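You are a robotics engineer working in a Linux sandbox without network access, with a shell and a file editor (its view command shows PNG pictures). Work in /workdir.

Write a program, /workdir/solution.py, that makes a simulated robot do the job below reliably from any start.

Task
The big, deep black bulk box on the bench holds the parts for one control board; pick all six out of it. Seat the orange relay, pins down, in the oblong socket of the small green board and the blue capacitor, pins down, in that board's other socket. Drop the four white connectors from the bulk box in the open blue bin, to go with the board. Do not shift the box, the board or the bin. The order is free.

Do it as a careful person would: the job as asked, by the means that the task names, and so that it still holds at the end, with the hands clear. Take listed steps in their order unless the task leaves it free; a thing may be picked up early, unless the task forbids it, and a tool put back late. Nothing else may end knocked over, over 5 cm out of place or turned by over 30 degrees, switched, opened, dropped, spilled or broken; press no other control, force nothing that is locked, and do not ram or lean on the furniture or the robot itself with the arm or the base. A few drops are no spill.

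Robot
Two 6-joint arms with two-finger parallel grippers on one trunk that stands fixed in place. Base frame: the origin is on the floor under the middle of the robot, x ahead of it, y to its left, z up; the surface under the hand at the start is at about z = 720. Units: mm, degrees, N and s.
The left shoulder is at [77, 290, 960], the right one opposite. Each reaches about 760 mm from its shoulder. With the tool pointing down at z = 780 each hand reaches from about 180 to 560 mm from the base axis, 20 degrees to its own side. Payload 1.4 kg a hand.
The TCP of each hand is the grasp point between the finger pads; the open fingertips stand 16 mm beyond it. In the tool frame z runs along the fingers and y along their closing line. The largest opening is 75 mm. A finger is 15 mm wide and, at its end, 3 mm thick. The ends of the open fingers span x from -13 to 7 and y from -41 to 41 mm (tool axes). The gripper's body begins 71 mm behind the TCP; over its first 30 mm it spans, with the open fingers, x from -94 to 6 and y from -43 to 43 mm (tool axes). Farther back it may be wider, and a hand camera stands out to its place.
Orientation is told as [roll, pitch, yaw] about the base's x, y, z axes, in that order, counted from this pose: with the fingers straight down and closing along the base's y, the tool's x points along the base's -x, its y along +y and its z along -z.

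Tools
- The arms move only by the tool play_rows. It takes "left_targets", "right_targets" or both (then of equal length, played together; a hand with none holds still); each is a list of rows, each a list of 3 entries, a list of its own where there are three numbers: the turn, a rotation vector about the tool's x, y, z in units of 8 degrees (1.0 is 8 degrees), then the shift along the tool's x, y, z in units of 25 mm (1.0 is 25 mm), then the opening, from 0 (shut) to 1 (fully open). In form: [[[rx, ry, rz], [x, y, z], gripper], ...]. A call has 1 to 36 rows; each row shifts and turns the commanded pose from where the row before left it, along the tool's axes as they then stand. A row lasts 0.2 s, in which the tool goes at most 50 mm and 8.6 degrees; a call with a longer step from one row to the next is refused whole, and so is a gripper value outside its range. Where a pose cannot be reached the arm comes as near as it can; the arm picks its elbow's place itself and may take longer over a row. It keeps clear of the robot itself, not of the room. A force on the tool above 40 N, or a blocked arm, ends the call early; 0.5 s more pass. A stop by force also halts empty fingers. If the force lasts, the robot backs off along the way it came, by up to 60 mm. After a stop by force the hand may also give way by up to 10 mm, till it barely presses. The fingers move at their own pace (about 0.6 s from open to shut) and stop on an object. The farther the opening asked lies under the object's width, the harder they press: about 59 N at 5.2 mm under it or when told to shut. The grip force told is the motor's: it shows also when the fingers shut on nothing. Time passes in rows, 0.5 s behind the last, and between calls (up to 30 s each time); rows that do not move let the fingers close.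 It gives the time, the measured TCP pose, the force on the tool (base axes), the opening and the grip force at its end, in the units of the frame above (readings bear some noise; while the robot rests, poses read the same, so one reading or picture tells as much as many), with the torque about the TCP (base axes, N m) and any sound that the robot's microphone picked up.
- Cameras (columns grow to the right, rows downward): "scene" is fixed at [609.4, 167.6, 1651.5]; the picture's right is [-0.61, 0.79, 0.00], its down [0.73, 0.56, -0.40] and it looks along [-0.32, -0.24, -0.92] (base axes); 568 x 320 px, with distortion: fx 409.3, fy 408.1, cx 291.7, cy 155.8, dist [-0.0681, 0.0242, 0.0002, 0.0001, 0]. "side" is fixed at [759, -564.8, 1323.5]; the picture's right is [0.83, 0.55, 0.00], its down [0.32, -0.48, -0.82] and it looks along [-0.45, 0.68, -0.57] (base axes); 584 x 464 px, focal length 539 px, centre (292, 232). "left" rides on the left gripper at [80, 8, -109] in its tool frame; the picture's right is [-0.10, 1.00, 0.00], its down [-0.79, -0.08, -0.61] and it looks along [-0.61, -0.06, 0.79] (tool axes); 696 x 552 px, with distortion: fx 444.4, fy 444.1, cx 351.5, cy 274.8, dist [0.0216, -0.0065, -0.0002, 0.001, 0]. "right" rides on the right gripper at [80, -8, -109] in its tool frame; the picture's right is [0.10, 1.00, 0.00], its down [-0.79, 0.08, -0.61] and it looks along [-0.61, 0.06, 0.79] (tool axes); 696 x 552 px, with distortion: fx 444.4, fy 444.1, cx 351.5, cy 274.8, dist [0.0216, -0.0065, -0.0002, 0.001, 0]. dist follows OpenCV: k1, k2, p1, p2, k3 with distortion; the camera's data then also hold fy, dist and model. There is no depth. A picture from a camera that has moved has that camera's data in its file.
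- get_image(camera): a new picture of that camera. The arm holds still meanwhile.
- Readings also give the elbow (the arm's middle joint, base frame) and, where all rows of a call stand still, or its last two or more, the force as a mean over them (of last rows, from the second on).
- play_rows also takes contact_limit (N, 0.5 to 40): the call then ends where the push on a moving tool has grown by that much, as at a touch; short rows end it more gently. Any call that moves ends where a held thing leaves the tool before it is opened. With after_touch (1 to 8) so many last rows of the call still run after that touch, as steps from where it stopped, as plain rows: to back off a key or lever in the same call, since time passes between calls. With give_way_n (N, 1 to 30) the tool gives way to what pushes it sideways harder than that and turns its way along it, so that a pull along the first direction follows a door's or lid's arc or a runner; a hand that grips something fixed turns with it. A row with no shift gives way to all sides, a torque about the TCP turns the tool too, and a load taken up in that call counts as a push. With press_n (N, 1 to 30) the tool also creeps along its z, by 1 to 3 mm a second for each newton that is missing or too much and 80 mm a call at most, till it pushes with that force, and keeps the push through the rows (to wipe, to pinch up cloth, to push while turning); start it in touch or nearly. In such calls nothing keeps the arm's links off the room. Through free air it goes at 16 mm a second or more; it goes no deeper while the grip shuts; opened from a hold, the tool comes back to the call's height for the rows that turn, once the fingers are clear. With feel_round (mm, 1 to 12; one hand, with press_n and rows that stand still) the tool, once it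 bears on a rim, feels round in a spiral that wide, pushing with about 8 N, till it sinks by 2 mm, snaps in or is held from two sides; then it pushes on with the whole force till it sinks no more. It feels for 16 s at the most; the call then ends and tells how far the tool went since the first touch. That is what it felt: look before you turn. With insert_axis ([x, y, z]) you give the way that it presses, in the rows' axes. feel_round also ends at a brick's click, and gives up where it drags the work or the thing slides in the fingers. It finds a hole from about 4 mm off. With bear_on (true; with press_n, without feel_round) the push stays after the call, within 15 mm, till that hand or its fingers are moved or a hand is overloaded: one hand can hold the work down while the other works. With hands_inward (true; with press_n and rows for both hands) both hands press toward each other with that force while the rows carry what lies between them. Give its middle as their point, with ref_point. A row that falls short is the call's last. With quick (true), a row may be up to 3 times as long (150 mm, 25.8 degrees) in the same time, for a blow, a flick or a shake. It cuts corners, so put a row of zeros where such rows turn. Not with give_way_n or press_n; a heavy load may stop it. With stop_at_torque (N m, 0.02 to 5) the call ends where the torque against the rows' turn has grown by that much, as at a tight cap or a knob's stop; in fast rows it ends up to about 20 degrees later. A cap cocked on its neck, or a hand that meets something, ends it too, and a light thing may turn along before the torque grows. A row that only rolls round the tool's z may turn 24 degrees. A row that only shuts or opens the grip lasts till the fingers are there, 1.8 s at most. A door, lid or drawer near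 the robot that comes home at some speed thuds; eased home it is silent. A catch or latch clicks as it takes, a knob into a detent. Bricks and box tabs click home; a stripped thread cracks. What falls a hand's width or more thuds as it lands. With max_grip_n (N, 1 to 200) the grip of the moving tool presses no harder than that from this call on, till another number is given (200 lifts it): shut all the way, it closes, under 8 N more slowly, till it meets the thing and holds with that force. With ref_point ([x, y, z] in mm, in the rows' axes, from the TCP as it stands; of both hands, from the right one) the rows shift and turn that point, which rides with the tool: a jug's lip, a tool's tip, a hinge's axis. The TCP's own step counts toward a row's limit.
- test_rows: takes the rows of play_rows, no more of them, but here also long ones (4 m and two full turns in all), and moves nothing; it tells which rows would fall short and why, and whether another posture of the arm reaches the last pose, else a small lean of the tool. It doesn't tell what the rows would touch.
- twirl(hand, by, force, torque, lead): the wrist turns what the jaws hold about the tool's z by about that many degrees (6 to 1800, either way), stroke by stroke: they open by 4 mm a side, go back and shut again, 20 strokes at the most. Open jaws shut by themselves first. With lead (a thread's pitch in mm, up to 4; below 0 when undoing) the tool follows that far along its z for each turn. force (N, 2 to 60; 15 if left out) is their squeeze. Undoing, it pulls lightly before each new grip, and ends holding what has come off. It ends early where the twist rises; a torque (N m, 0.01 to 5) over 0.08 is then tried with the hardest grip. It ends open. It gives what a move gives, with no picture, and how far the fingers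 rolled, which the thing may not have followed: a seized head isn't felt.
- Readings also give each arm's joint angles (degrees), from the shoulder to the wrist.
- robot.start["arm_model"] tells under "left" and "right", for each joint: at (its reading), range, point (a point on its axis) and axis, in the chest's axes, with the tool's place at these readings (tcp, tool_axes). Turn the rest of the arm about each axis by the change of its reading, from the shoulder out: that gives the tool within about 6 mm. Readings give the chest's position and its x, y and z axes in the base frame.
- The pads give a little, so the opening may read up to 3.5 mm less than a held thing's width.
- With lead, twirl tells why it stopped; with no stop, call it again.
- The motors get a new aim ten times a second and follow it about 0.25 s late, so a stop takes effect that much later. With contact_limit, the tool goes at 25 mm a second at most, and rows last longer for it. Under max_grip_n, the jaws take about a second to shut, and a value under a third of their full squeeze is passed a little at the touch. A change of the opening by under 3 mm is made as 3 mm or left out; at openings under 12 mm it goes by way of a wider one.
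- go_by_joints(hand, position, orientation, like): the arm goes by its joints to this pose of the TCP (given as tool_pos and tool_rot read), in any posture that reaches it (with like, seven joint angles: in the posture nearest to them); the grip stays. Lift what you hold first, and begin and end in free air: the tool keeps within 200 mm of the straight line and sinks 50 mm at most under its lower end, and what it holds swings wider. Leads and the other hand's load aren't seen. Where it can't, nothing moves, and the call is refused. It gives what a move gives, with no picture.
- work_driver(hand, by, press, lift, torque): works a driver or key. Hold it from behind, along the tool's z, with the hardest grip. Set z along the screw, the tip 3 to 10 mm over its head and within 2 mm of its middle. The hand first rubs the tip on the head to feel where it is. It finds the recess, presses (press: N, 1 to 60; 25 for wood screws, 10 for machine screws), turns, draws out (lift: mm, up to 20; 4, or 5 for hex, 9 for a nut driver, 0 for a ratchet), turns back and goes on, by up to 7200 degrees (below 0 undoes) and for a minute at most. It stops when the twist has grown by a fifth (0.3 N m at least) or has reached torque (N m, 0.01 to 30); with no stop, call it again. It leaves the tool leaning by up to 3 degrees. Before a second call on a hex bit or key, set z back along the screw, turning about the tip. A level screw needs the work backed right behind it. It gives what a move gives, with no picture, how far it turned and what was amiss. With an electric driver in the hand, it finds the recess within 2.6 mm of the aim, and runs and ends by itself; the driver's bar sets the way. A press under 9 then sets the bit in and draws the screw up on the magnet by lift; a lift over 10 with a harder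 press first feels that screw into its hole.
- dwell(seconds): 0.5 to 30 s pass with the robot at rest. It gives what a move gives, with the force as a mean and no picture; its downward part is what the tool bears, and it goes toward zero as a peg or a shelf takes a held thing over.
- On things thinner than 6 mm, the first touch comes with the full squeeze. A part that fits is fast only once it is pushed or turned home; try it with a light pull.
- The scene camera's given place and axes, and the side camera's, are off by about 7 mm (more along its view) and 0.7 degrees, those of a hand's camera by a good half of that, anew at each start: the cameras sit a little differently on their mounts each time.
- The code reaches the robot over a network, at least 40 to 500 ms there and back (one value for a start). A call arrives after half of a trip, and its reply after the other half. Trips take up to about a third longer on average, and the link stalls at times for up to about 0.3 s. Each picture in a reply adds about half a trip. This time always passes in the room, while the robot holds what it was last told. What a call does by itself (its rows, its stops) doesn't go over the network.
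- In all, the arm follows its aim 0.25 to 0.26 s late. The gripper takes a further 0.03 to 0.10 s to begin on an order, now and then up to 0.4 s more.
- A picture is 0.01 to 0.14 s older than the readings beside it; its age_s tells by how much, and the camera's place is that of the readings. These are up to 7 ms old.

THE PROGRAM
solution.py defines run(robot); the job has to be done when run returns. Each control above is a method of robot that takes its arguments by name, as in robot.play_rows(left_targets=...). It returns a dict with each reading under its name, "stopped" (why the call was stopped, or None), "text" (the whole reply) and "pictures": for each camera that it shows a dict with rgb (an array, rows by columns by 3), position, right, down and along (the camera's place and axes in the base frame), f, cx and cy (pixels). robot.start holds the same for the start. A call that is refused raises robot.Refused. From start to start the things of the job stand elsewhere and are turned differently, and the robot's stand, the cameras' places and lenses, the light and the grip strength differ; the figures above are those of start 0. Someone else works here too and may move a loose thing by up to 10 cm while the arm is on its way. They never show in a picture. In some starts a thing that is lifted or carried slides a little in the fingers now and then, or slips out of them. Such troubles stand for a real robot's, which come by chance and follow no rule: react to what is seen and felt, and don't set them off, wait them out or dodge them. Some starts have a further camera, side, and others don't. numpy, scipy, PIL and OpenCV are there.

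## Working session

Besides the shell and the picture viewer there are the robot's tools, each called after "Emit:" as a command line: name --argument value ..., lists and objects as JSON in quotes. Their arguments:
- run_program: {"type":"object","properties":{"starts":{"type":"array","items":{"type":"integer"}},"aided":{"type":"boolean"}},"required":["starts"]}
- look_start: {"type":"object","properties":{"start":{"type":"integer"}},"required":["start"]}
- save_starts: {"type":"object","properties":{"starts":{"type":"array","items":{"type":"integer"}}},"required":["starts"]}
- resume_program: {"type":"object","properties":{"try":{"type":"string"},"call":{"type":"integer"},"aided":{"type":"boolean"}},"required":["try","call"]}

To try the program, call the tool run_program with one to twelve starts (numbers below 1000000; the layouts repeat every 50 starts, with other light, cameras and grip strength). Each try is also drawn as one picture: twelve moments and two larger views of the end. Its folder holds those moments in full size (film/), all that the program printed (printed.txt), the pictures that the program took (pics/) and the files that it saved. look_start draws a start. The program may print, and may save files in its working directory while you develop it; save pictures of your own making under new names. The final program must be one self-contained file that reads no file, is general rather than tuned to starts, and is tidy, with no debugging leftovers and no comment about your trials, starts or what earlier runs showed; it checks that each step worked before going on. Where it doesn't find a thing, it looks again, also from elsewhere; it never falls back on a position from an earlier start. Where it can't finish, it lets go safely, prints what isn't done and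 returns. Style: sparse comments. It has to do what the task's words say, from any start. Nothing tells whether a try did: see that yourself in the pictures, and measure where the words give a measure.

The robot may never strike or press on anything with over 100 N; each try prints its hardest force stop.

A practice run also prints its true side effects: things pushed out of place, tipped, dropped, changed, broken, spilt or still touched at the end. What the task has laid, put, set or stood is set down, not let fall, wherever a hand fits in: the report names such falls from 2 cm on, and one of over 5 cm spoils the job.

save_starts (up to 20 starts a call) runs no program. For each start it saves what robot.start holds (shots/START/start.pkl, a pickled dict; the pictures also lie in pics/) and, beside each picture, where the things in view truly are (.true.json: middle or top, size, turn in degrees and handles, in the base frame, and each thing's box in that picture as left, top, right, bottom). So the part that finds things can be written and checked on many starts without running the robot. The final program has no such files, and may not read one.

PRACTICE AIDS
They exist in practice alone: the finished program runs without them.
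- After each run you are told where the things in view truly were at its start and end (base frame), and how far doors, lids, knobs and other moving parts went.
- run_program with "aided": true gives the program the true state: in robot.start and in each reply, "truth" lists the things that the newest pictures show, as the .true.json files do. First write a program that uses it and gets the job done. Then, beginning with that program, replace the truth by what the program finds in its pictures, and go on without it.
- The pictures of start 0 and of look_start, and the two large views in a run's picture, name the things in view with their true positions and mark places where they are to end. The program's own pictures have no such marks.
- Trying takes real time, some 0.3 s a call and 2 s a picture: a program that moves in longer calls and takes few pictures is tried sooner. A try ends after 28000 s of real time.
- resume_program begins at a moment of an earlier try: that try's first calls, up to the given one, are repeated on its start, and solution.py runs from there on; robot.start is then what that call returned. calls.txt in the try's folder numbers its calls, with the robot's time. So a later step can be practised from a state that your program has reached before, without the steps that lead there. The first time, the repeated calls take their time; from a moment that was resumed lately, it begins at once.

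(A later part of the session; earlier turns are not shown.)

View /tmp/a.png

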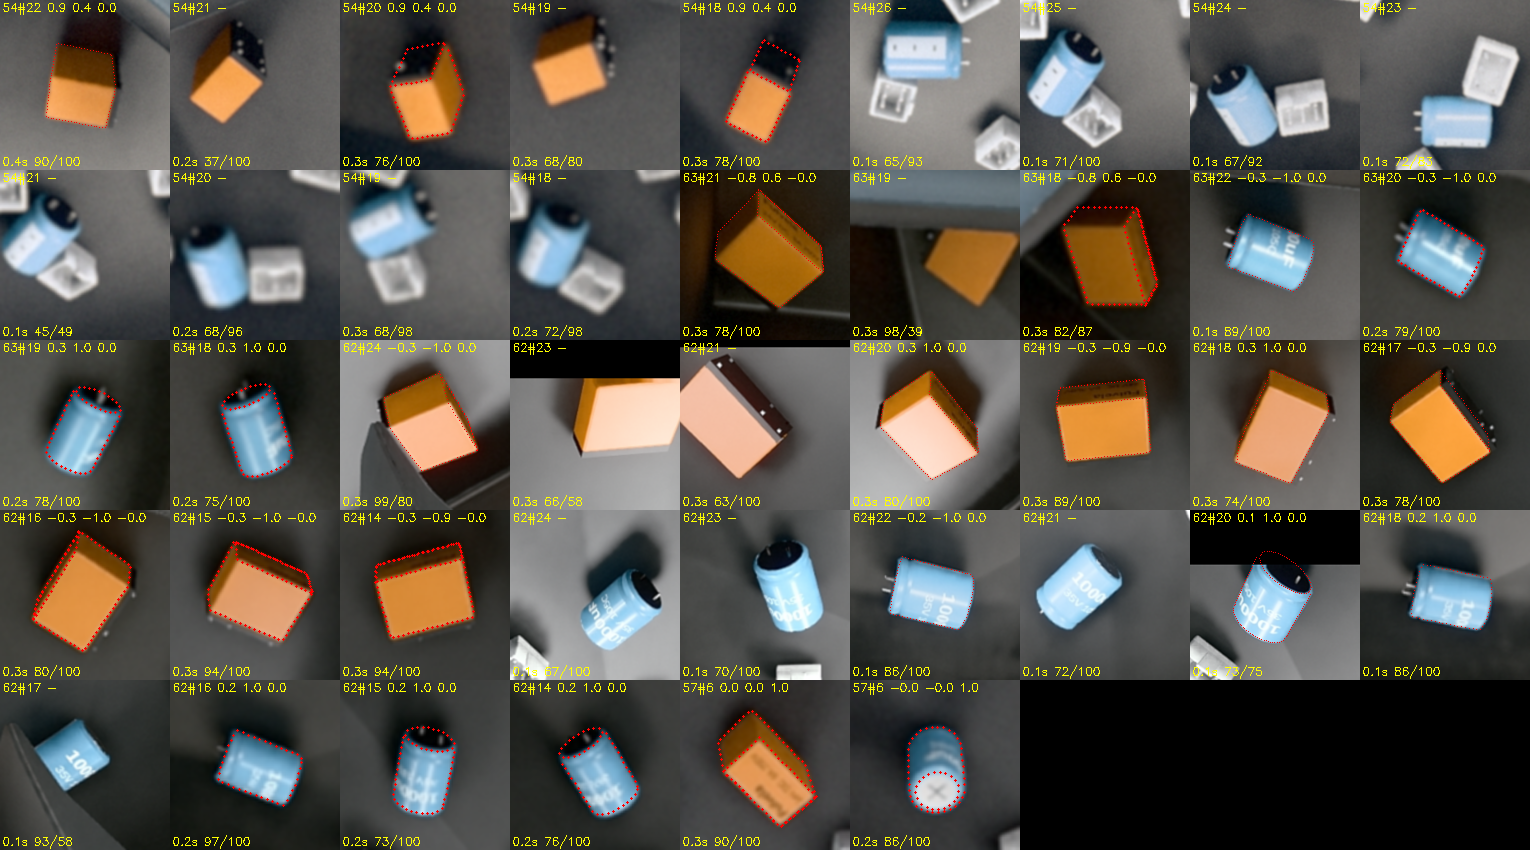

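```bash
cd /workdir/dev; wc -l src/*.py; cat src/1_geo.py src/2_kinds.py src/3_vis.py
```

```text
   61 src/1_geo.py
   73 src/2_kinds.py
  246 src/3_vis.py
   45 src/4_chain.py
  225 src/5_scene.py
   59 src/6_arm.py
  113 src/7_plan.py
  316 src/8_hand.py
  138 src/9_job.py
 1276 total
"""Seat the relay and the capacitor on the control board and put the connectors in the bin.

The hand cameras fit outline models of the things. A filter uses these fits to learn how each arm's
readings err, so that every grasp and insertion is steered by what the camera sees. Units: mm, degrees.
"""
import contextlib
import functools
import itertools

import cv2
import numpy as np
from scipy import ndimage
from scipy.spatial.transform import Rotation

X, Y, Z = np.eye(3)
norm, inv = np.linalg.norm, np.linalg.inv


def turn(vector):
    """Rotation matrix of a rotation vector in degrees."""
    return cv2.Rodrigues(np.radians(np.asarray(vector, float)))[0]


def turn_of(R):
    return Rotation.from_matrix(R[:3, :3]).as_rotvec(degrees=True)


def pose(p=(0, 0, 0), R=np.eye(3)):
    T = np.eye(4)
    T[:3, :3], T[:3, 3] = R, p
    return T


def raised(T, height):
    return pose(Z * height) @ T


def turned(vector, about):
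    return pose(about, turn(vector)) @ pose(-about)


def nudge(v):
    return pose(v[:3], turn(v[3:]))


def nudge_of(T):
    return np.r_[T[:3, 3], turn_of(T)]


def apply(T, points):
    return np.asarray(points, float) @ T[:3, :3].T + T[:3, 3]


def wrap(angle, period=360):
    return (angle + period / 2) % period - period / 2


def angle_about(axis, a, b):
    return np.degrees(np.arctan2(np.linalg.det([axis, a, b]), a @ b - (a @ axis) * (b @ axis)))


def block(size, low, high, at=(0, 0), bevel=0.0):
    a, b = size[0] / 2, size[1] / 2
    return np.array([[at[0] + i * x, at[1] + j * y, z] for z in {low, high}
                     for x, y in {(a - bevel, b), (a, b - bevel)} for i in (-1, 1) for j in (-1, 1)])


def drum(radius, low, high, at=(0, 0), sides=24):
    angles = (np.arange(sides) + 0.5) * 2 * np.pi / sides
    return np.array([[at[0] + radius * np.cos(a), at[1] + radius * np.sin(a), z] for z in {low, high} for a in angles])


def solid(size, low, high, at=(0, 0)):
    """A cuboid as its middle and its half sizes."""
    return np.array([[*at, (low + high) / 2], [size[0] / 2, size[1] / 2, (high - low) / 2]])


def tub(size, height, taper):
    return np.r_[block(size, height - 5, height, bevel=4), block(np.subtract(size, taper), 0, 0, bevel=4)]


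def walls(size, thick):
    a, b, height = size
    return [s for side in (-0.5, 0.5) for s in (solid((thick, b), 0, height, (side * (a - thick), 0)),
                                                solid((a, thick), 0, height, (0, side * (b - thick))))]


class Kind:
    """A thing's model, with its origin under its middle.

    shapes: convex corner sets, each with weights for the fall of red, green, blue and any colour across its outline.
    base: the corners of the black face that bears the pins.
    """

    def __init__(self, name, size, shapes, solids=None, base=None, corners=None):
        self.name, self.size, self.shapes, self.base = name, np.array(size, float), shapes, base
        self.small = solids is None
        self.solids = [solid(size, 0, size[2])] if self.small else solids
        self.middle = Z * size[2] / 2
        self.corners = block(size, 0, size[2]) if corners is None else corners


DARK, LIGHT, GREEN, CREASE = (0, -1, 0, 0), (0, 1, 0, 0), (0, 1, -1, 0), (0, 0, 0, 0.3)
WHITE, METAL, ORANGE, BLUE = (1, 0, -0.7, 0.1), (1, 0, -1, 0), (0.8, -0.2, -0.6, 0.05), (-0.4, -0.5, 1, 0.2)
RIM, BOARD_TOP, FLOOR = 6, 8, 4
ROCKING = 3  # a board with a foot over the bench's edge tilts under load
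RELAY_SOCKET, CAPACITOR_SOCKET = (-35, 12), (25, 12)

RELAY = Kind("relay", (29, 15, 24), [(block((29.1, 15.1), 4.1, 23.9, bevel=0.9), ORANGE),
                                     (block((28.8, 14.95), 24, 24), CREASE)], base=block((28, 14), 3.7, 3.7))
CAPACITOR = Kind("capacitor", (18, 18, 28), [(drum(9.06, 4.2, 27.3), BLUE), (drum(7, 28.25, 28.25), METAL)],
                 base=drum(8.3, 4, 4), corners=drum(9, 0, 28))
CONNECTOR = Kind("connector", (18, 14, 16), [(block((18, 14), 3, 14.5, bevel=0.4), WHITE)])
BOX = Kind("box", (240, 280, 85), [(tub((244, 284), 84, 20), LIGHT)], walls((244, 284, 85), 8))
BIN = Kind("bin", (210, 150, 50), [(tub((213, 153), 48.5, 12), LIGHT)], walls((212, 152, 50), 8))
BOARD = Kind("board", (130, 90, BOARD_TOP),
             [(block((130.4, 90.6), 7.7, 7.7), GREEN),
              (block((36.95, 23.1), 7.7, BOARD_TOP + RIM, RELAY_SOCKET), DARK),
              (drum(13.42, 7.7, BOARD_TOP + RIM, CAPACITOR_SOCKET, 12), DARK),
              (block((13.7, 11.4), 7.7, 10.3, (19.8, -22)), DARK),
              (block((7.6, 25.3), 7.7, 10.8, (56.8, 0)), DARK)],
             [solid((130, 90), 0, BOARD_TOP), solid((38, 24), 0, BOARD_TOP + RIM, RELAY_SOCKET),
              solid((26, 26), 0, BOARD_TOP + RIM, CAPACITOR_SOCKET)])
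SOCKETS = {RELAY: pose((*RELAY_SOCKET, BOARD_TOP)), CAPACITOR: pose((*CAPACITOR_SOCKET, BOARD_TOP))}

# The gripper in tool axes; a finger's y counts from its pad.
OPEN, EMPTY, TIP, PINCH = 75.0, 6.0, 16.0, np.array([-1.0, 0, 10])
GAP, CARRY = 17, 140  # opening beyond a part's width; height of the tool over the bench on its way
DOWN = np.diag([-1.0, 1, -1])
FINGER_EDGES = ([(6, 12.7, -25), (6, 7.7, -12.5), (6, 3.1, 13.9)],
                [(5, 0, TIP), (-4.7, 0, TIP), (-20, 0, -0.9), (-39.7, 1.5, -22.8)])
FINGER_SECTIONS = np.array([(TIP, -5, 6, 3), (-12.5, -31, 6, 8), (-27, -48, 6, 14), (-55, -48, 6, 25)])  # z, x from, to, y


def sample(image, uv):
    uv = np.clip(uv, -9999, 9999).astype(np.float32)
    if uv.ndim == 3:
        return cv2.remap(image, uv, None, cv2.INTER_LINEAR)
    return cv2.remap(image, uv[None], None, cv2.INTER_LINEAR)[0]


def fill(image, uv, value):
    return cv2.fillConvexPoly(image, cv2.convexHull(np.clip(uv, -9999, 9999).round().astype(np.int32)), value)


def told_pose(picture):
    return pose(picture["position"], turn(turn_of(np.c_[picture["right"], picture["down"], picture["along"]])))


def colour_cast(picture):
    """The tint of the grey gripper at the foot of a hand camera's picture."""
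    rgb = np.asarray(picture["rgb"], np.float32)
    rows, columns = rgb.shape[:2]
    grey = rgb[int(0.78 * rows):, columns // 5:-columns // 5].reshape(-1, 3) + 4
    return np.median(grey / grey.mean(axis=1, keepdims=True), axis=0)


class View:
    """A hand camera's picture, undistorted and colour-balanced."""

    def __init__(self, picture, cast):
        f = picture["f"]
        self.K = np.array([[f, 0, picture["cx"]], [0, picture.get("fy", f), picture["cy"]], [0, 0, 1]])
        rgb = np.asarray(picture["rgb"], np.float32)
        rows, columns = rgb.shape[:2]
        lens = np.array(picture.get("dist", np.zeros(5)), float)
        maps = cv2.initUndistortRectifyMap(self.K, lens, None, self.K, (columns, rows), cv2.CV_32FC1)
        rgb = cv2.remap(rgb, *maps, cv2.INTER_CUBIC, borderMode=cv2.BORDER_REPLICATE).clip(0, 255)
        self.rgb = cv2.GaussianBlur(rgb / (1 + (cast - 1) * (1 - (rgb / 255) ** 3)), (0, 0), 0.6)
        self.free = np.pad(np.ones((rows - 8, columns - 8), np.float32), 4)
        self.masks = {kind: np.dstack([cv2.blur(np.float32(30 * likeness(self, kind)), (3, 3))] * 3) for kind in (BOX, BIN)}

    def project(self, points):
        return points[..., :2] / np.maximum(points[..., 2:], 1e-3) * np.diag(self.K)[:2] + self.K[:2, 2]

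    def mean(self, image, corners):
        """The mean of an image within the outline of some points (camera axes)."""
        weights = fill(0 * self.free, self.project(corners), 1) * self.free
        return np.sum(image * weights) / (weights.sum() + 1e-6)

    def mask_gripper(self, mount, width):
        sections = [[(x, y + width / 2, z) for x in xs for y in (0, thick)] for z, *xs, thick in FINGER_SECTIONS]
        pieces = [np.array(a + b) * [1, side, 1] for a, b in zip(sections, sections[1:]) for side in (-1, 1)]
        for corners in pieces + [block((60, 300), -70, -54, (-24, 0))]:
            fill(self.free, self.project(apply(inv(mount), corners)), 0)
        self.free = cv2.erode(self.free, np.ones((5, 5)))

    def sees(self, points, blocks=()):
        """Which points (camera axes) are in the picture and behind neither the gripper nor one of the blocks."""
        seen = sample(self.free, self.project(points)) > 0.99
        for into, half in blocks:
            rays = points[seen] @ into[:3, :3].T + 1e-9
            a, b = (-half - into[:3, 3]) / rays, (half - into[:3, 3]) / rays
            enter, leave = np.minimum(a, b).max(axis=1), np.maximum(a, b).min(axis=1)
            seen[seen] = (enter > leave) | (enter > 1) | (leave < 0)
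        return seen


def find_mount(views, mount):
    """The camera's true place on the tool, from the outlines of the open fingers."""
    tensor = 0
    for view in views:
        gx, gy = (cv2.Sobel(view.rgb, -1, *d, scale=1 / 8) for d in ((1, 0), (0, 1)))
        t = np.dstack([(gx * gx).sum(2), 2 * (gx * gy).sum(2), (gy * gy).sum(2)])
        tensor = tensor + t / (t[..., :1] + t[..., 2:] + 30) ** 0.7
    lines = [np.linspace(a, b, int(norm(np.subtract(a, b)) / 2) + 2) for e in FINGER_EDGES for a, b in zip(e, e[1:])]
    ends = np.concatenate([np.stack([line[:-1], line[1:]], 1) for line in lines]) + Y * OPEN / 2
    ends = apply(inv(mount), np.concatenate([ends, ends * [1, -1, 1]]))
    tx, ty = np.diff(views[0].project(ends), axis=1)[:, 0].T
    across = np.c_[ty * ty, -tx * ty, tx * tx] / (tx * tx + ty * ty)[:, None]
    shift = np.zeros(3)
    for span, step in ((16, 0.4), (1.5, 0.08)):
        lateral = np.arange(-span, span, step)
        grid = np.stack(np.meshgrid(np.arange(-span, span, 2.5 * step), lateral, lateral, indexing="ij")[::-1], -1)
        grid = shift + grid.reshape(len(grid), -1, 1, 3)
        scores = [(sample(tensor, views[0].project(ends.mean(axis=1) + g)) * across).sum(axis=(1, 2)) for g in grid]
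        shift = grid.reshape(-1, 3)[np.argmax(scores)]
    return mount @ pose(-shift)


def outline(view, T, kind):
    """Points along a thing's outlines: place on the thing, outward normal in the picture, colour weights."""
    found, eye = [np.zeros((0, 9))], inv(T)[:3, 3]
    shapes = [(corners, tint) for corners, tint in kind.shapes if np.ptp(corners[:, 2]) or eye[2] > corners[0, 2] + 25]
    shows_base = kind.base is not None and eye[2] < -0.15 * norm(eye)
    for corners, tint in shapes + ([(kind.base, DARK)] if shows_base else []):
        corners = corners[apply(T, corners)[:, 2] > 30]
        if len(corners) < 3:
            continue
        uv = view.project(apply(T, corners))
        ring = cv2.convexHull(uv.astype(np.float32), returnPoints=False).ravel()
        ring = np.append(ring, ring[0])
        step = np.diff(uv[ring], axis=0)
        length = norm(step, axis=1) + 1e-9
        way = np.append(0, np.cumsum(length))
        place = np.interp(np.arange(1, way[-1] - 0.1, max(2.5, way[-1] / 200)), way, np.arange(len(ring)))
        i, part = place.astype(int), (place % 1)[:, None]
        found.append(np.hstack([corners[ring[i]] * (1 - part) + corners[ring[i + 1]] * part,
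                                step[i, ::-1] * [1, -1] / length[i, None], np.tile(tint, (len(i), 1))]))
        if shows_base and tint != DARK:
            found[-1] = found[-1][found[-1][:, 2] > 5]
    return np.split(np.concatenate(found), [3, 5], axis=1)


def edges(image, uv, normals, tints, reach):
    """Offset and strength of the best edge along each normal."""
    steps = np.arange(-reach - 1.5, reach + 1.6, 0.5)
    profile = sample(image, uv[:, None] + steps[:, None] * normals[:, None])
    fall, steps = (profile[:, :-4] + profile[:, 1:-3] - profile[:, 3:-1] - profile[:, 4:]) / 3, steps[3:-3]
    fall = (np.dstack([fall, norm(fall, axis=2)]) @ tints[:, :, None])[..., 0]
    a, b, c = fall[:, :-2], fall[:, 1:-1], fall[:, 2:]
    peak = b * (b > a) * (b >= c)
    k = np.arange(len(uv)), (peak * np.exp(-(steps / reach) ** 2 / 2)).argmax(axis=1)
    return steps[k[1]] + np.clip((c - a)[k] / (abs(2 * b - a - c)[k] + 1e-6), -1, 1) / 4, peak[k]


class Fit:
    """The pose T (camera axes) at which a kind's outlines lie on the picture's edges.

    quality: the share of the visible outline that has an edge; seen: the share that is visible.
    """

    def __init__(self, view, kind, guess, spread, reaches, blocks=()):
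        self.T, self.quality, self.seen, self.surprise = guess, 0.0, 0.0, 0.0
        prior, (image, grain) = inv(spread), (view.masks[kind], 3) if kind in view.masks else (view.rgb, 1)
        for reach in reaches:
            points, normals, tints = outline(view, self.T, kind)
            seen = view.sees(apply(self.T, points), blocks) if len(points) else []
            if np.sum(seen) < 12:
                return
            points, normals, tints = points[seen], normals[seen], tints[seen]
            P = apply(self.T, points)
            offset, strength = edges(image, view.project(P), grain * normals, tints, reach)
            pull = np.c_[normals, -(normals * P[:, :2]).sum(1) / P[:, 2]] * view.K[0, 0] / P[:, 2:] @ self.T[:3, :3]
            J = np.c_[pull, np.radians(np.cross(points, pull))] / grain
            trust = np.clip(strength / 4 - 0.5, 0, 1)
            variance = (0.15 * reach) ** 2 * max(1, len(points) / (10 * len(kind.shapes)))
            step, moved = np.zeros(6), nudge_of(inv(guess) @ self.T)
            for scale in reach * np.array([1, 0.6, 0.4, 0.25]):
                weight = trust / (1 + ((offset - J @ step) / scale) ** 2) / variance
                self.info = J.T @ (J * weight[:, None])
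                step = np.linalg.solve(self.info + prior, J.T @ (weight * offset) - prior @ moved)
            self.T = self.T @ nudge(step)
        self.moved = moved + step
        self.surprise = self.moved @ prior @ self.moved
        self.quality = np.average(trust / (1 + (offset - J @ step) ** 4), weights=tints[:, :3].any(axis=1) + 0.2)
        self.seen = seen.mean()

    @property
    def merit(self):
        return self.quality - 0.004 * self.surprise


def wrong_end(view, kind, T):
    """How much the end that faces the camera belies a part's pose, from 0 to 1: the base is black, the top is not."""
    if kind.base is None:
        return 0
    facing = -T[:3, 2] @ T[:3, 3] / norm(T[:3, 3])
    face = kind.base * (0.6, 0.6, 1) + Z * (kind.size[2] - 4) * (facing > 0)
    value = np.median(sample(view.rgb, view.project(apply(T, face))).max(axis=1))
    return np.clip(-2 * facing * np.clip((value - 50) / 15, -1, 1), 0, 1)


def bench_grid(step, z):
    return np.stack(np.meshgrid(np.arange(120, 860, step), np.arange(-480, 480, step), [z]), -1)[:, :, 0]


def likeness(view, kind):
    """How much each pixel has a thing's colour, from 0 to about 1."""
    hue, saturation, value = cv2.split(cv2.cvtColor(view.rgb, cv2.COLOR_RGB2HSV))
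    if kind is BOX:
        return (np.clip(2 - 3 * value / np.percentile(value[view.free > 0], 85), 0, 1)
                * np.clip(2.5 - (view.rgb[..., 2] - view.rgb[..., 0]) / 7, 0, 1))
    if kind is CONNECTOR:
        return np.clip(view.rgb.min(axis=2) / 120 * (1 - 1.5 * saturation), 0, 2)
    tone, pale, full = {RELAY: (27, 0.2, 0.44), CAPACITOR: (203, 0.15, 0.53), BIN: (231, 0.1, 0.18)}[kind]
    return (np.clip((22 - abs(hue - tone)) / 8, 0, 1) * np.clip((saturation - pale) / (full - pale), 0, 1)
            * np.clip(value / 30 - 1.3, 0, 1))


def guess_board(view, camera, bench):
    """The pose on the bench at which the board's outlines gather most edges."""
    grid, flux, best = bench_grid(2, bench), {}, []
    points = apply(inv(camera), grid + Z * BOARD_TOP)
    plan, seen = sample(view.rgb, view.project(points)), ndimage.binary_erosion(view.sees(points), iterations=2)
    for tint, grain in ((GREEN, 3), (DARK, 6)):
        gy, gx = np.gradient(cv2.GaussianBlur(plan @ np.float32(tint[:3]), (0, 0), 1))
        gain = seen / (np.hypot(gx, gy) + grain)
        flux[tint] = -np.gradient(gx * gain, axis=1) - np.gradient(gy * gain, axis=0)
    for yaw in range(0, 360, 4):
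        R, stencils = turn(Z * yaw), {tint: np.zeros((85, 85), np.float32) for tint in flux}
        for corners, tint in BOARD.shapes:
            fill(stencils[tint], (corners @ R.T)[:, :2] / 2 + 42, 1)
        score = sum(cv2.filter2D(flux[tint], -1, stencils[tint], borderType=cv2.BORDER_CONSTANT) for tint in flux)
        best.append((score.max(), pose(grid.reshape(-1, 3)[score.argmax()], R)))
    return max(best, key=lambda b: b[0])[1]


def guess_container(view, camera, kind, bench, blocks):
    """Two poses, a quarter turn apart, at which the box's or the bin's silhouette covers most of its colour."""
    like = (2 * likeness(view, kind) - 1) * view.free
    for into, half in blocks:
        fill(like, view.project(apply(inv(into), block(2 * half, -half[2], half[2]))), 0)
    grid, coarse = bench_grid(8, bench), cv2.blur(like, (5, 5))[::4, ::4]
    plan = sample(like.clip(0), view.project(apply(inv(camera), grid + kind.middle)))
    best = pose(grid.reshape(-1, 3)[cv2.GaussianBlur(plan, (0, 0), 6).argmax()])

    def covered(T):
        return np.sum(coarse * fill(0 * coarse, view.project(apply(inv(camera) @ T, kind.shapes[0][0])) / 4, 1))

    def improved(T, step, angle):
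        moves = itertools.product(range(-4, 5), repeat=3)
        return max((pose((i * step, j * step, 0)) @ T @ pose(R=turn(Z * k * angle)) for i, j, k in moves), key=covered)

    best = improved(best, 30, 11)
    return [improved(improved(best @ pose(R=turn(Z * yaw)), 8, 3), 2, 0.8) for yaw in (0, 90)]


def guess_small(view, camera, kind, z, blocks):
    """Places at height z with a patch of a part's colour and size, the clearest first."""
    grid = bench_grid(2, z)
    points = apply(inv(camera), grid)
    seen = np.float32(view.sees(points, blocks))
    plan = sample(likeness(view, kind), view.project(points)) * seen
    near, around = (cv2.GaussianBlur(plan, (0, 0), s) / (cv2.GaussianBlur(seen, (0, 0), s) + 0.05) for s in (3.5, 9))
    score = (near - around) * seen
    peaks = (score == ndimage.maximum_filter(score, 9)) & (score > 0.1)
    return grid[peaks][np.argsort(-score[peaks])]


def resting_poses(kind):
    """The ways a part can rest on a level surface, with its middle over the origin; upright comes first."""
    rolls = {RELAY: (0 * X, 90 * X, 90 * Y, 180 * X), CAPACITOR: (0 * X, 90 * X, 180 * X), CONNECTOR: (0 * X, 90 * X, 90 * Y)}
    for roll in rolls[kind]:
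        R = turn(roll)
        lying = abs(R[2, 2]) < 0.5
        span = 360 if lying and kind is not CONNECTOR else 1 if kind is CAPACITOR else 180
        yield [pose(Z * abs(R[2] @ kind.size) / 2, turn(Z * yaw) @ R) @ pose(-kind.middle) for yaw in range(0, span, 20)]
```

```bash
cd /workdir/dev; cat src/4_chain.py src/5_scene.py
```

```text
class Chain:
    """Kinematics of one arm: a swivel, three parallel joints and a two-joint wrist."""

    def __init__(self, model, chest):
        live = [j for j, a in enumerate(model["axis"]) if norm(a) > 0.5]
        self.at, self.range, self.axis, self.point = (
            np.array(model[key], float)[live] for key in ("at", "range", "axis", "point"))
        self.axis /= norm(self.axis, axis=1, keepdims=True)
        self.point += chest
        self.tool = pose(model["tcp"] + chest, turn(turn_of(np.array(model["tool_axes"]).T)))
        along = np.linalg.lstsq(np.c_[self.axis[4], -self.axis[5]], self.point[5] - self.point[4], rcond=None)[0]
        self.wrist = self.point[4] + along[0] * self.axis[4]

    def links(self, q):
        T, out = np.eye(4), []
        for axis, point, angle in zip(self.axis, self.point, q - self.at):
            R = turn(axis * angle)
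            T = T @ pose(point - R @ point, R)
            out.append(T)
        return out

    def forward(self, q):
        return self.links(q)[-1] @ self.tool

    def inverse(self, T, least_bend=0):
        """Joint angles for a tool pose, or for the nearest one that leaves the elbow its least bend."""
        (a1, n, _, _, a5, a6), (p1, p2, p3, p4, _, _) = self.axis, self.point
        move = T @ inv(self.tool)
        wrist = apply(move, self.wrist)
        t1 = angle_about(a1, self.wrist - p1, wrist - p1)
        R, wrist = turn(-t1 * a1) @ move[:3, :3], p1 + turn(-t1 * a1) @ (wrist - p1)
        now = angle_about(a5, n, a6)
        t5 = np.sign(now) * np.degrees(np.arccos(np.clip(n @ R @ a6, -1, 1))) - now
        bend = angle_about(n, turn(t5 * a5) @ a6, R @ a6)
        t6 = angle_about(a6, a5, turn(-t5 * a5) @ turn(-bend * n) @ R @ a5)
        span = wrist - turn(bend * n) @ (self.wrist - p4) - p2
        upper, fore = p3 - p2, p4 - p3
        cos = (span @ span - upper @ upper - fore @ fore) / (2 * norm(upper) * norm(fore))
        now = angle_about(n, upper, fore)
        t3 = np.sign(now) * max(np.degrees(np.arccos(np.clip(cos, -1, 1))), least_bend) - now
        t2 = angle_about(n, upper + turn(t3 * n) @ fore, span)
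        middle = self.range.mean(axis=1)
        return middle + wrap(self.at + [t1, t2, t3, bend - t2 - t3, t5, t6] - middle)


class Thing:
    """T is its pose while that is known; fresh tells that the newest picture showed it; misses are grasps that failed."""

    def __init__(self, kind, slot):
        self.kind, self.slot = kind, slot
        self.T, self.hint, self.fresh, self.misses = None, None, False, []

    @property
    def middle(self):
        return apply(self.T, self.kind.middle)

    def covers(self, point, margin=0.0):
        return self.T is not None and (abs(apply(inv(self.T), point)[:2]) < self.kind.size[:2] / 2 + margin).all()

    def forget(self):
        if self.T is not None:
            self.T, self.hint, self.fresh = None, self.middle, False


def own_axes(T, sigmas):
    """Covariance of a nudge in T's own axes, from standard deviations along and about its parent's axes."""
    R = np.kron(np.eye(2), T[:3, :3])
    return R.T @ np.diag(np.square(sigmas)) @ R


class Scene:
    """What one arm knows: a Kalman filter over its reading errors, the bench's height and the things' poses."""

    PLAY, OFFSET, SAG, TWIST, BENCH = np.r_[0:6], np.r_[6:12], np.r_[12:16], np.r_[16:19], 19
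    SIGMAS = np.r_[0.8, 0.8, 0.8, 0.2, 0.2, 0.2, 1, 2.5, 2.5, 2.5, 1.5, 1.5, 0.4, 0.4, 0.8, 0.8, 0.25, 0.25, 0.25, 3]
    KINDS = [BOARD, RELAY, CAPACITOR] + [CONNECTOR] * 5 + [BOX, BIN]  # a spare connector, lest a false find block a true one

    def __init__(self, chain, mount):
        self.chain, self.mount = chain, mount
        self.things = [Thing(kind, np.r_[20:26] + 6 * i) for i, kind in enumerate(self.KINDS)]
        self.board, *self.parts, self.box, self.bin = self.things
        self.P = np.diag(np.pad(self.SIGMAS, (0, 6 * len(self.things))) ** 2)
        self.x = np.zeros(len(self.P))
        self.x[self.SAG], self.x[self.BENCH] = (0.5, 0, 0.6, 1.2), 720

    @property
    def bench(self):
        return self.x[self.BENCH]

    def known(self, but=None):
        return [t for t in self.things if t.T is not None and t is not but]

    def loose(self, kind):
        """The known parts of a kind, but for connectors in the bin."""
        return [t for t in self.known() if t.kind is kind and not (kind is CONNECTOR and self.bin.covers(t.middle))]

    def errors(self, q, x):
        """By how much the joints truly stand off their readings q."""
        chain, links = self.chain, self.chain.links(q)
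        weight_at = apply(links[-1] @ chain.tool, (-44, 0, -110))
        levers = [np.linalg.det([links[j][:3, :3] @ chain.axis[j], weight_at - apply(links[j], chain.point[j]), -Z])
                  for j in range(1, 5)]
        return x[self.OFFSET] + np.r_[0, x[self.SAG] * levers / 100, 0]

    def tool(self, q, change=0.0):
        x = self.x + change
        return self.chain.forward(q + self.errors(q, x)) @ nudge(x[self.PLAY]) @ turned(x[self.TWIST], Z * TIP)

    def joints(self, T, rounds=3):
        """The readings at which the tool truly has the pose T."""
        q = true = self.chain.inverse(T @ inv(nudge(self.x[self.PLAY]) @ turned(self.x[self.TWIST], Z * TIP)), 11)
        for _ in range(rounds):
            q = true - self.errors(q, self.x)
        return q

    def contained(self, point):
        return self.box.covers(point, -8) or self.bin.covers(point, -8)

    def ground(self, point):
        """Height of the surface under a point."""
        if self.contained(point):
            return self.bench + FLOOR
        return self.bench + (BOARD_TOP if self.board.covers(point) else 0)

    def loosen(self, slot, spread, keep=0.0):
        self.x[slot] *= keep
        self.P[slot] *= keep
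        self.P[:, slot] *= keep
        self.P[np.ix_(slot, slot)] += (1 - keep ** 2) * spread

    def put(self, thing, T, shift, lift, tilt):
        """Start a thing's estimate anew at T, with these standard deviations."""
        thing.T = T
        self.loosen(thing.slot, own_axes(T, [shift, shift, lift, tilt, tilt, 10]))

    def blocks(self, but=None, grown=0.0):
        """The solids of the known things, each as the transform into it and its half sizes."""
        return [(inv(t.T @ pose(middle)), half + grown) for t in self.known(but) for middle, half in t.kind.solids]


class Look:
    """One picture, which updates the scene: it follows the known things and finds the others on request."""

    GOOD = {BOARD: 0.6, BOX: 0.5, BIN: 0.5, RELAY: 0.7, CAPACITOR: 0.65, CONNECTOR: 0.45}

    def __init__(self, scene, view, q, travel, shields=()):
        self.scene, self.view, self.q, self.shields = scene, view, q, list(shields)
        scene.loosen(scene.PLAY, np.diag(scene.SIGMAS[:6] ** 2), 0.85 * np.exp(-travel / 40))
        tool = scene.tool(q)
        self.sways = [tool @ inv(scene.tool(q, 0.01 * unit)) for unit in np.eye(len(scene.x))[:scene.BENCH]]
        for thing in scene.known():
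            thing.fresh = False
            self.follow(thing)

    @property
    def camera(self):
        return self.scene.tool(self.q) @ self.scene.mount

    def blocks(self, thing, near=None):
        """What may hide the thing, in camera axes; with near, only what lies close to the ray to that point."""
        camera = self.camera
        blocks = [(into @ camera, half) for into, half in self.scene.blocks(thing, 0.7)] + self.shields
        if near is None:
            return blocks
        ray = np.linspace(0 * X, apply(inv(camera), near), 30)
        return [(into, half) for into, half in blocks if (abs(apply(into, ray)) < half + 30).all(axis=1).any()]

    def sensitivity(self, thing):
        """How the thing's pose before the camera depends on the filter's state, and its covariance."""
        H = np.zeros((6, len(self.scene.x)))
        H[:, :Scene.BENCH] = np.array([nudge_of(inv(thing.T) @ sway @ thing.T) for sway in self.sways]).T / 0.01
        H[:, thing.slot], H[:3, Scene.BENCH] = np.eye(6), thing.T[2, :3]
        blur = [3, 3, 3, 1, 1, 1] if thing.kind in (BOX, BIN) else [0.1] * 6
        return H, H @ self.scene.P @ H.T + np.diag(np.square(blur))

    def fit(self, thing, reach=0):
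        guess, spread = inv(self.camera) @ thing.T, self.sensitivity(thing)[1]
        reach = reach or min(4 + 2 * np.sqrt(np.trace(spread[:3, :3])) * self.view.K[0, 0] / max(guess[2, 3], 100), 18)
        reaches = [r for r in (30, 24, 18, 12, 6, 4, 3, 2, 2) if r < 1.5 * reach]
        blocks = self.blocks(thing, thing.middle if thing.kind.small else None)
        return Fit(self.view, thing.kind, guess, spread, reaches, blocks)

    def accept(self, thing, fit):
        """Take a fit into the filter if it is good."""
        if fit.quality < self.GOOD[thing.kind] or fit.surprise > 30:
            return False
        scene = self.scene
        H, spread = self.sensitivity(thing)
        PH = scene.P @ H.T
        change = PH @ np.linalg.solve(spread, fit.moved)
        scene.P -= PH @ fit.info @ inv(np.eye(6) + spread @ fit.info) @ PH.T
        scene.P = (scene.P + scene.P.T) / 2
        scene.x += change
        for other in scene.known():
            other.T = raised(other.T, change[scene.BENCH]) @ nudge(change[other.slot])
        thing.fresh = True
        return True

    def follow(self, thing):
        """Refine a known thing's pose, or forget it where it should show and does not."""
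        container = thing.kind in (BOX, BIN)
        if container and self.camera[2, 3] < self.scene.bench + 170:
            return
        fit = self.fit(thing)
        if fit.seen < (0.55 if thing.kind.small else 0.25) or self.accept(thing, fit):
            return
        if container and (fit.seen < 0.45 or fit.quality > 0.3):
            return
        self.scene.put(thing, thing.T, 5, 0.3 if container else 0.8, ROCKING if thing.kind is BOARD else 0.5)
        if not self.accept(thing, self.fit(thing, 12)):
            thing.forget()

    def find_large(self, thing):
        """Find the board, box or bin; where too little of it shows, only note its likely place."""
        scene = self.scene

        def tried(guess, tilt):
            scene.put(thing, guess, 30, 0.1, tilt)
            return self.fit(thing, 6 + 2 * tilt if thing.kind is BOARD else 24)

        if thing.kind is BOARD:
            options = itertools.product([guess_board(self.view, self.camera, scene.bench)], (0.1, ROCKING))
        else:
            options = [(g, 0.1) for g in guess_container(self.view, self.camera, thing.kind, scene.bench, self.blocks(thing))]
        guess, tilt = max(options, key=lambda o: tried(*o).merit - 0.02 * o[1])
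        fit = tried(guess, tilt)
        if fit.seen < 0.56 or fit.merit < 0.72 or not self.accept(thing, fit):
            thing.T = None
            if fit.quality > self.GOOD[thing.kind]:
                thing.hint = guess[:3, 3]

    def find_seated(self, thing):
        board = self.scene.board
        if board.fresh:
            self.scene.put(thing, board.T @ SOCKETS[thing.kind], 1.2, 0.3, 1)
            fit = self.fit(thing)
            colour = self.view.mean(likeness(self.view, thing.kind), apply(fit.T, thing.kind.shapes[0][0]))
            if fit.seen < 0.55 or fit.merit < 0.72 or colour < 0.2 or not self.accept(thing, fit):
                thing.T = None

    def find_small(self, things, anywhere=False):
        """Find parts of one kind in the box and the bin, or anywhere else, where they have to match more clearly."""
        scene, kind, camera = self.scene, things[0].kind, self.camera
        places = guess_small(self.view, camera, kind, scene.bench + FLOOR + 0.55 * kind.size[2], self.blocks(None))
        places = [p for p in places if scene.contained(p) != anywhere and norm(p - camera[:3, 3]) < (430 if anywhere else 600)]
        seen, quality = (0.7, 0.8) if anywhere else (0.6, 0.72)
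        for ray in [apply(inv(camera), place) for place in places[:len(things) + 3]]:
            thing, fits, camera = things[0], [], self.camera
            eye, way = camera[:3, 3], camera[:3, :3] @ ray
            ground, slack = scene.ground(eye + way), (3, 12) if scene.board.covers(eye + way, 10) else (0.3, 0.3)
            for rank, rests in enumerate(resting_poses(kind)):
                place = eye + way * (ground + apply(rests[0], kind.middle)[2] + 1 - eye[2]) / way[2]
                scene.put(thing, pose((*place[:2], ground)), 15, *slack)
                level, blocks = self.sensitivity(thing)[1], self.blocks(thing, place)
                for rest in rests:
                    R = np.kron(np.eye(2), rest[:3, :3])
                    fit = Fit(self.view, kind, inv(camera) @ thing.T @ rest, R.T @ level @ R, (12, 6, 3, 2), blocks)
                    fits.append((fit.merit - 0.08 * (rank > 0) - 0.4 * wrong_end(self.view, kind, fit.T), fit.T, thing.T @ rest))
            _, T, rest = max(fits, key=lambda f: f[0])
            T = camera @ T
            scene.put(thing, pose((*T[:2, 3], rest[2, 3]), turn(Z * turn_of(T @ inv(rest))[2]) @ rest[:3, :3]), 30, *slack)
            fit = self.fit(thing, 6)
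            crowded = any(t.kind.small and norm(t.middle - thing.middle) < 12 for t in scene.known(thing))
            if fit.seen < seen or fit.quality < quality or crowded or not self.accept(thing, fit):
                thing.T = None
            things = [t for t in things if t.T is None]
            if not things:
                return
```

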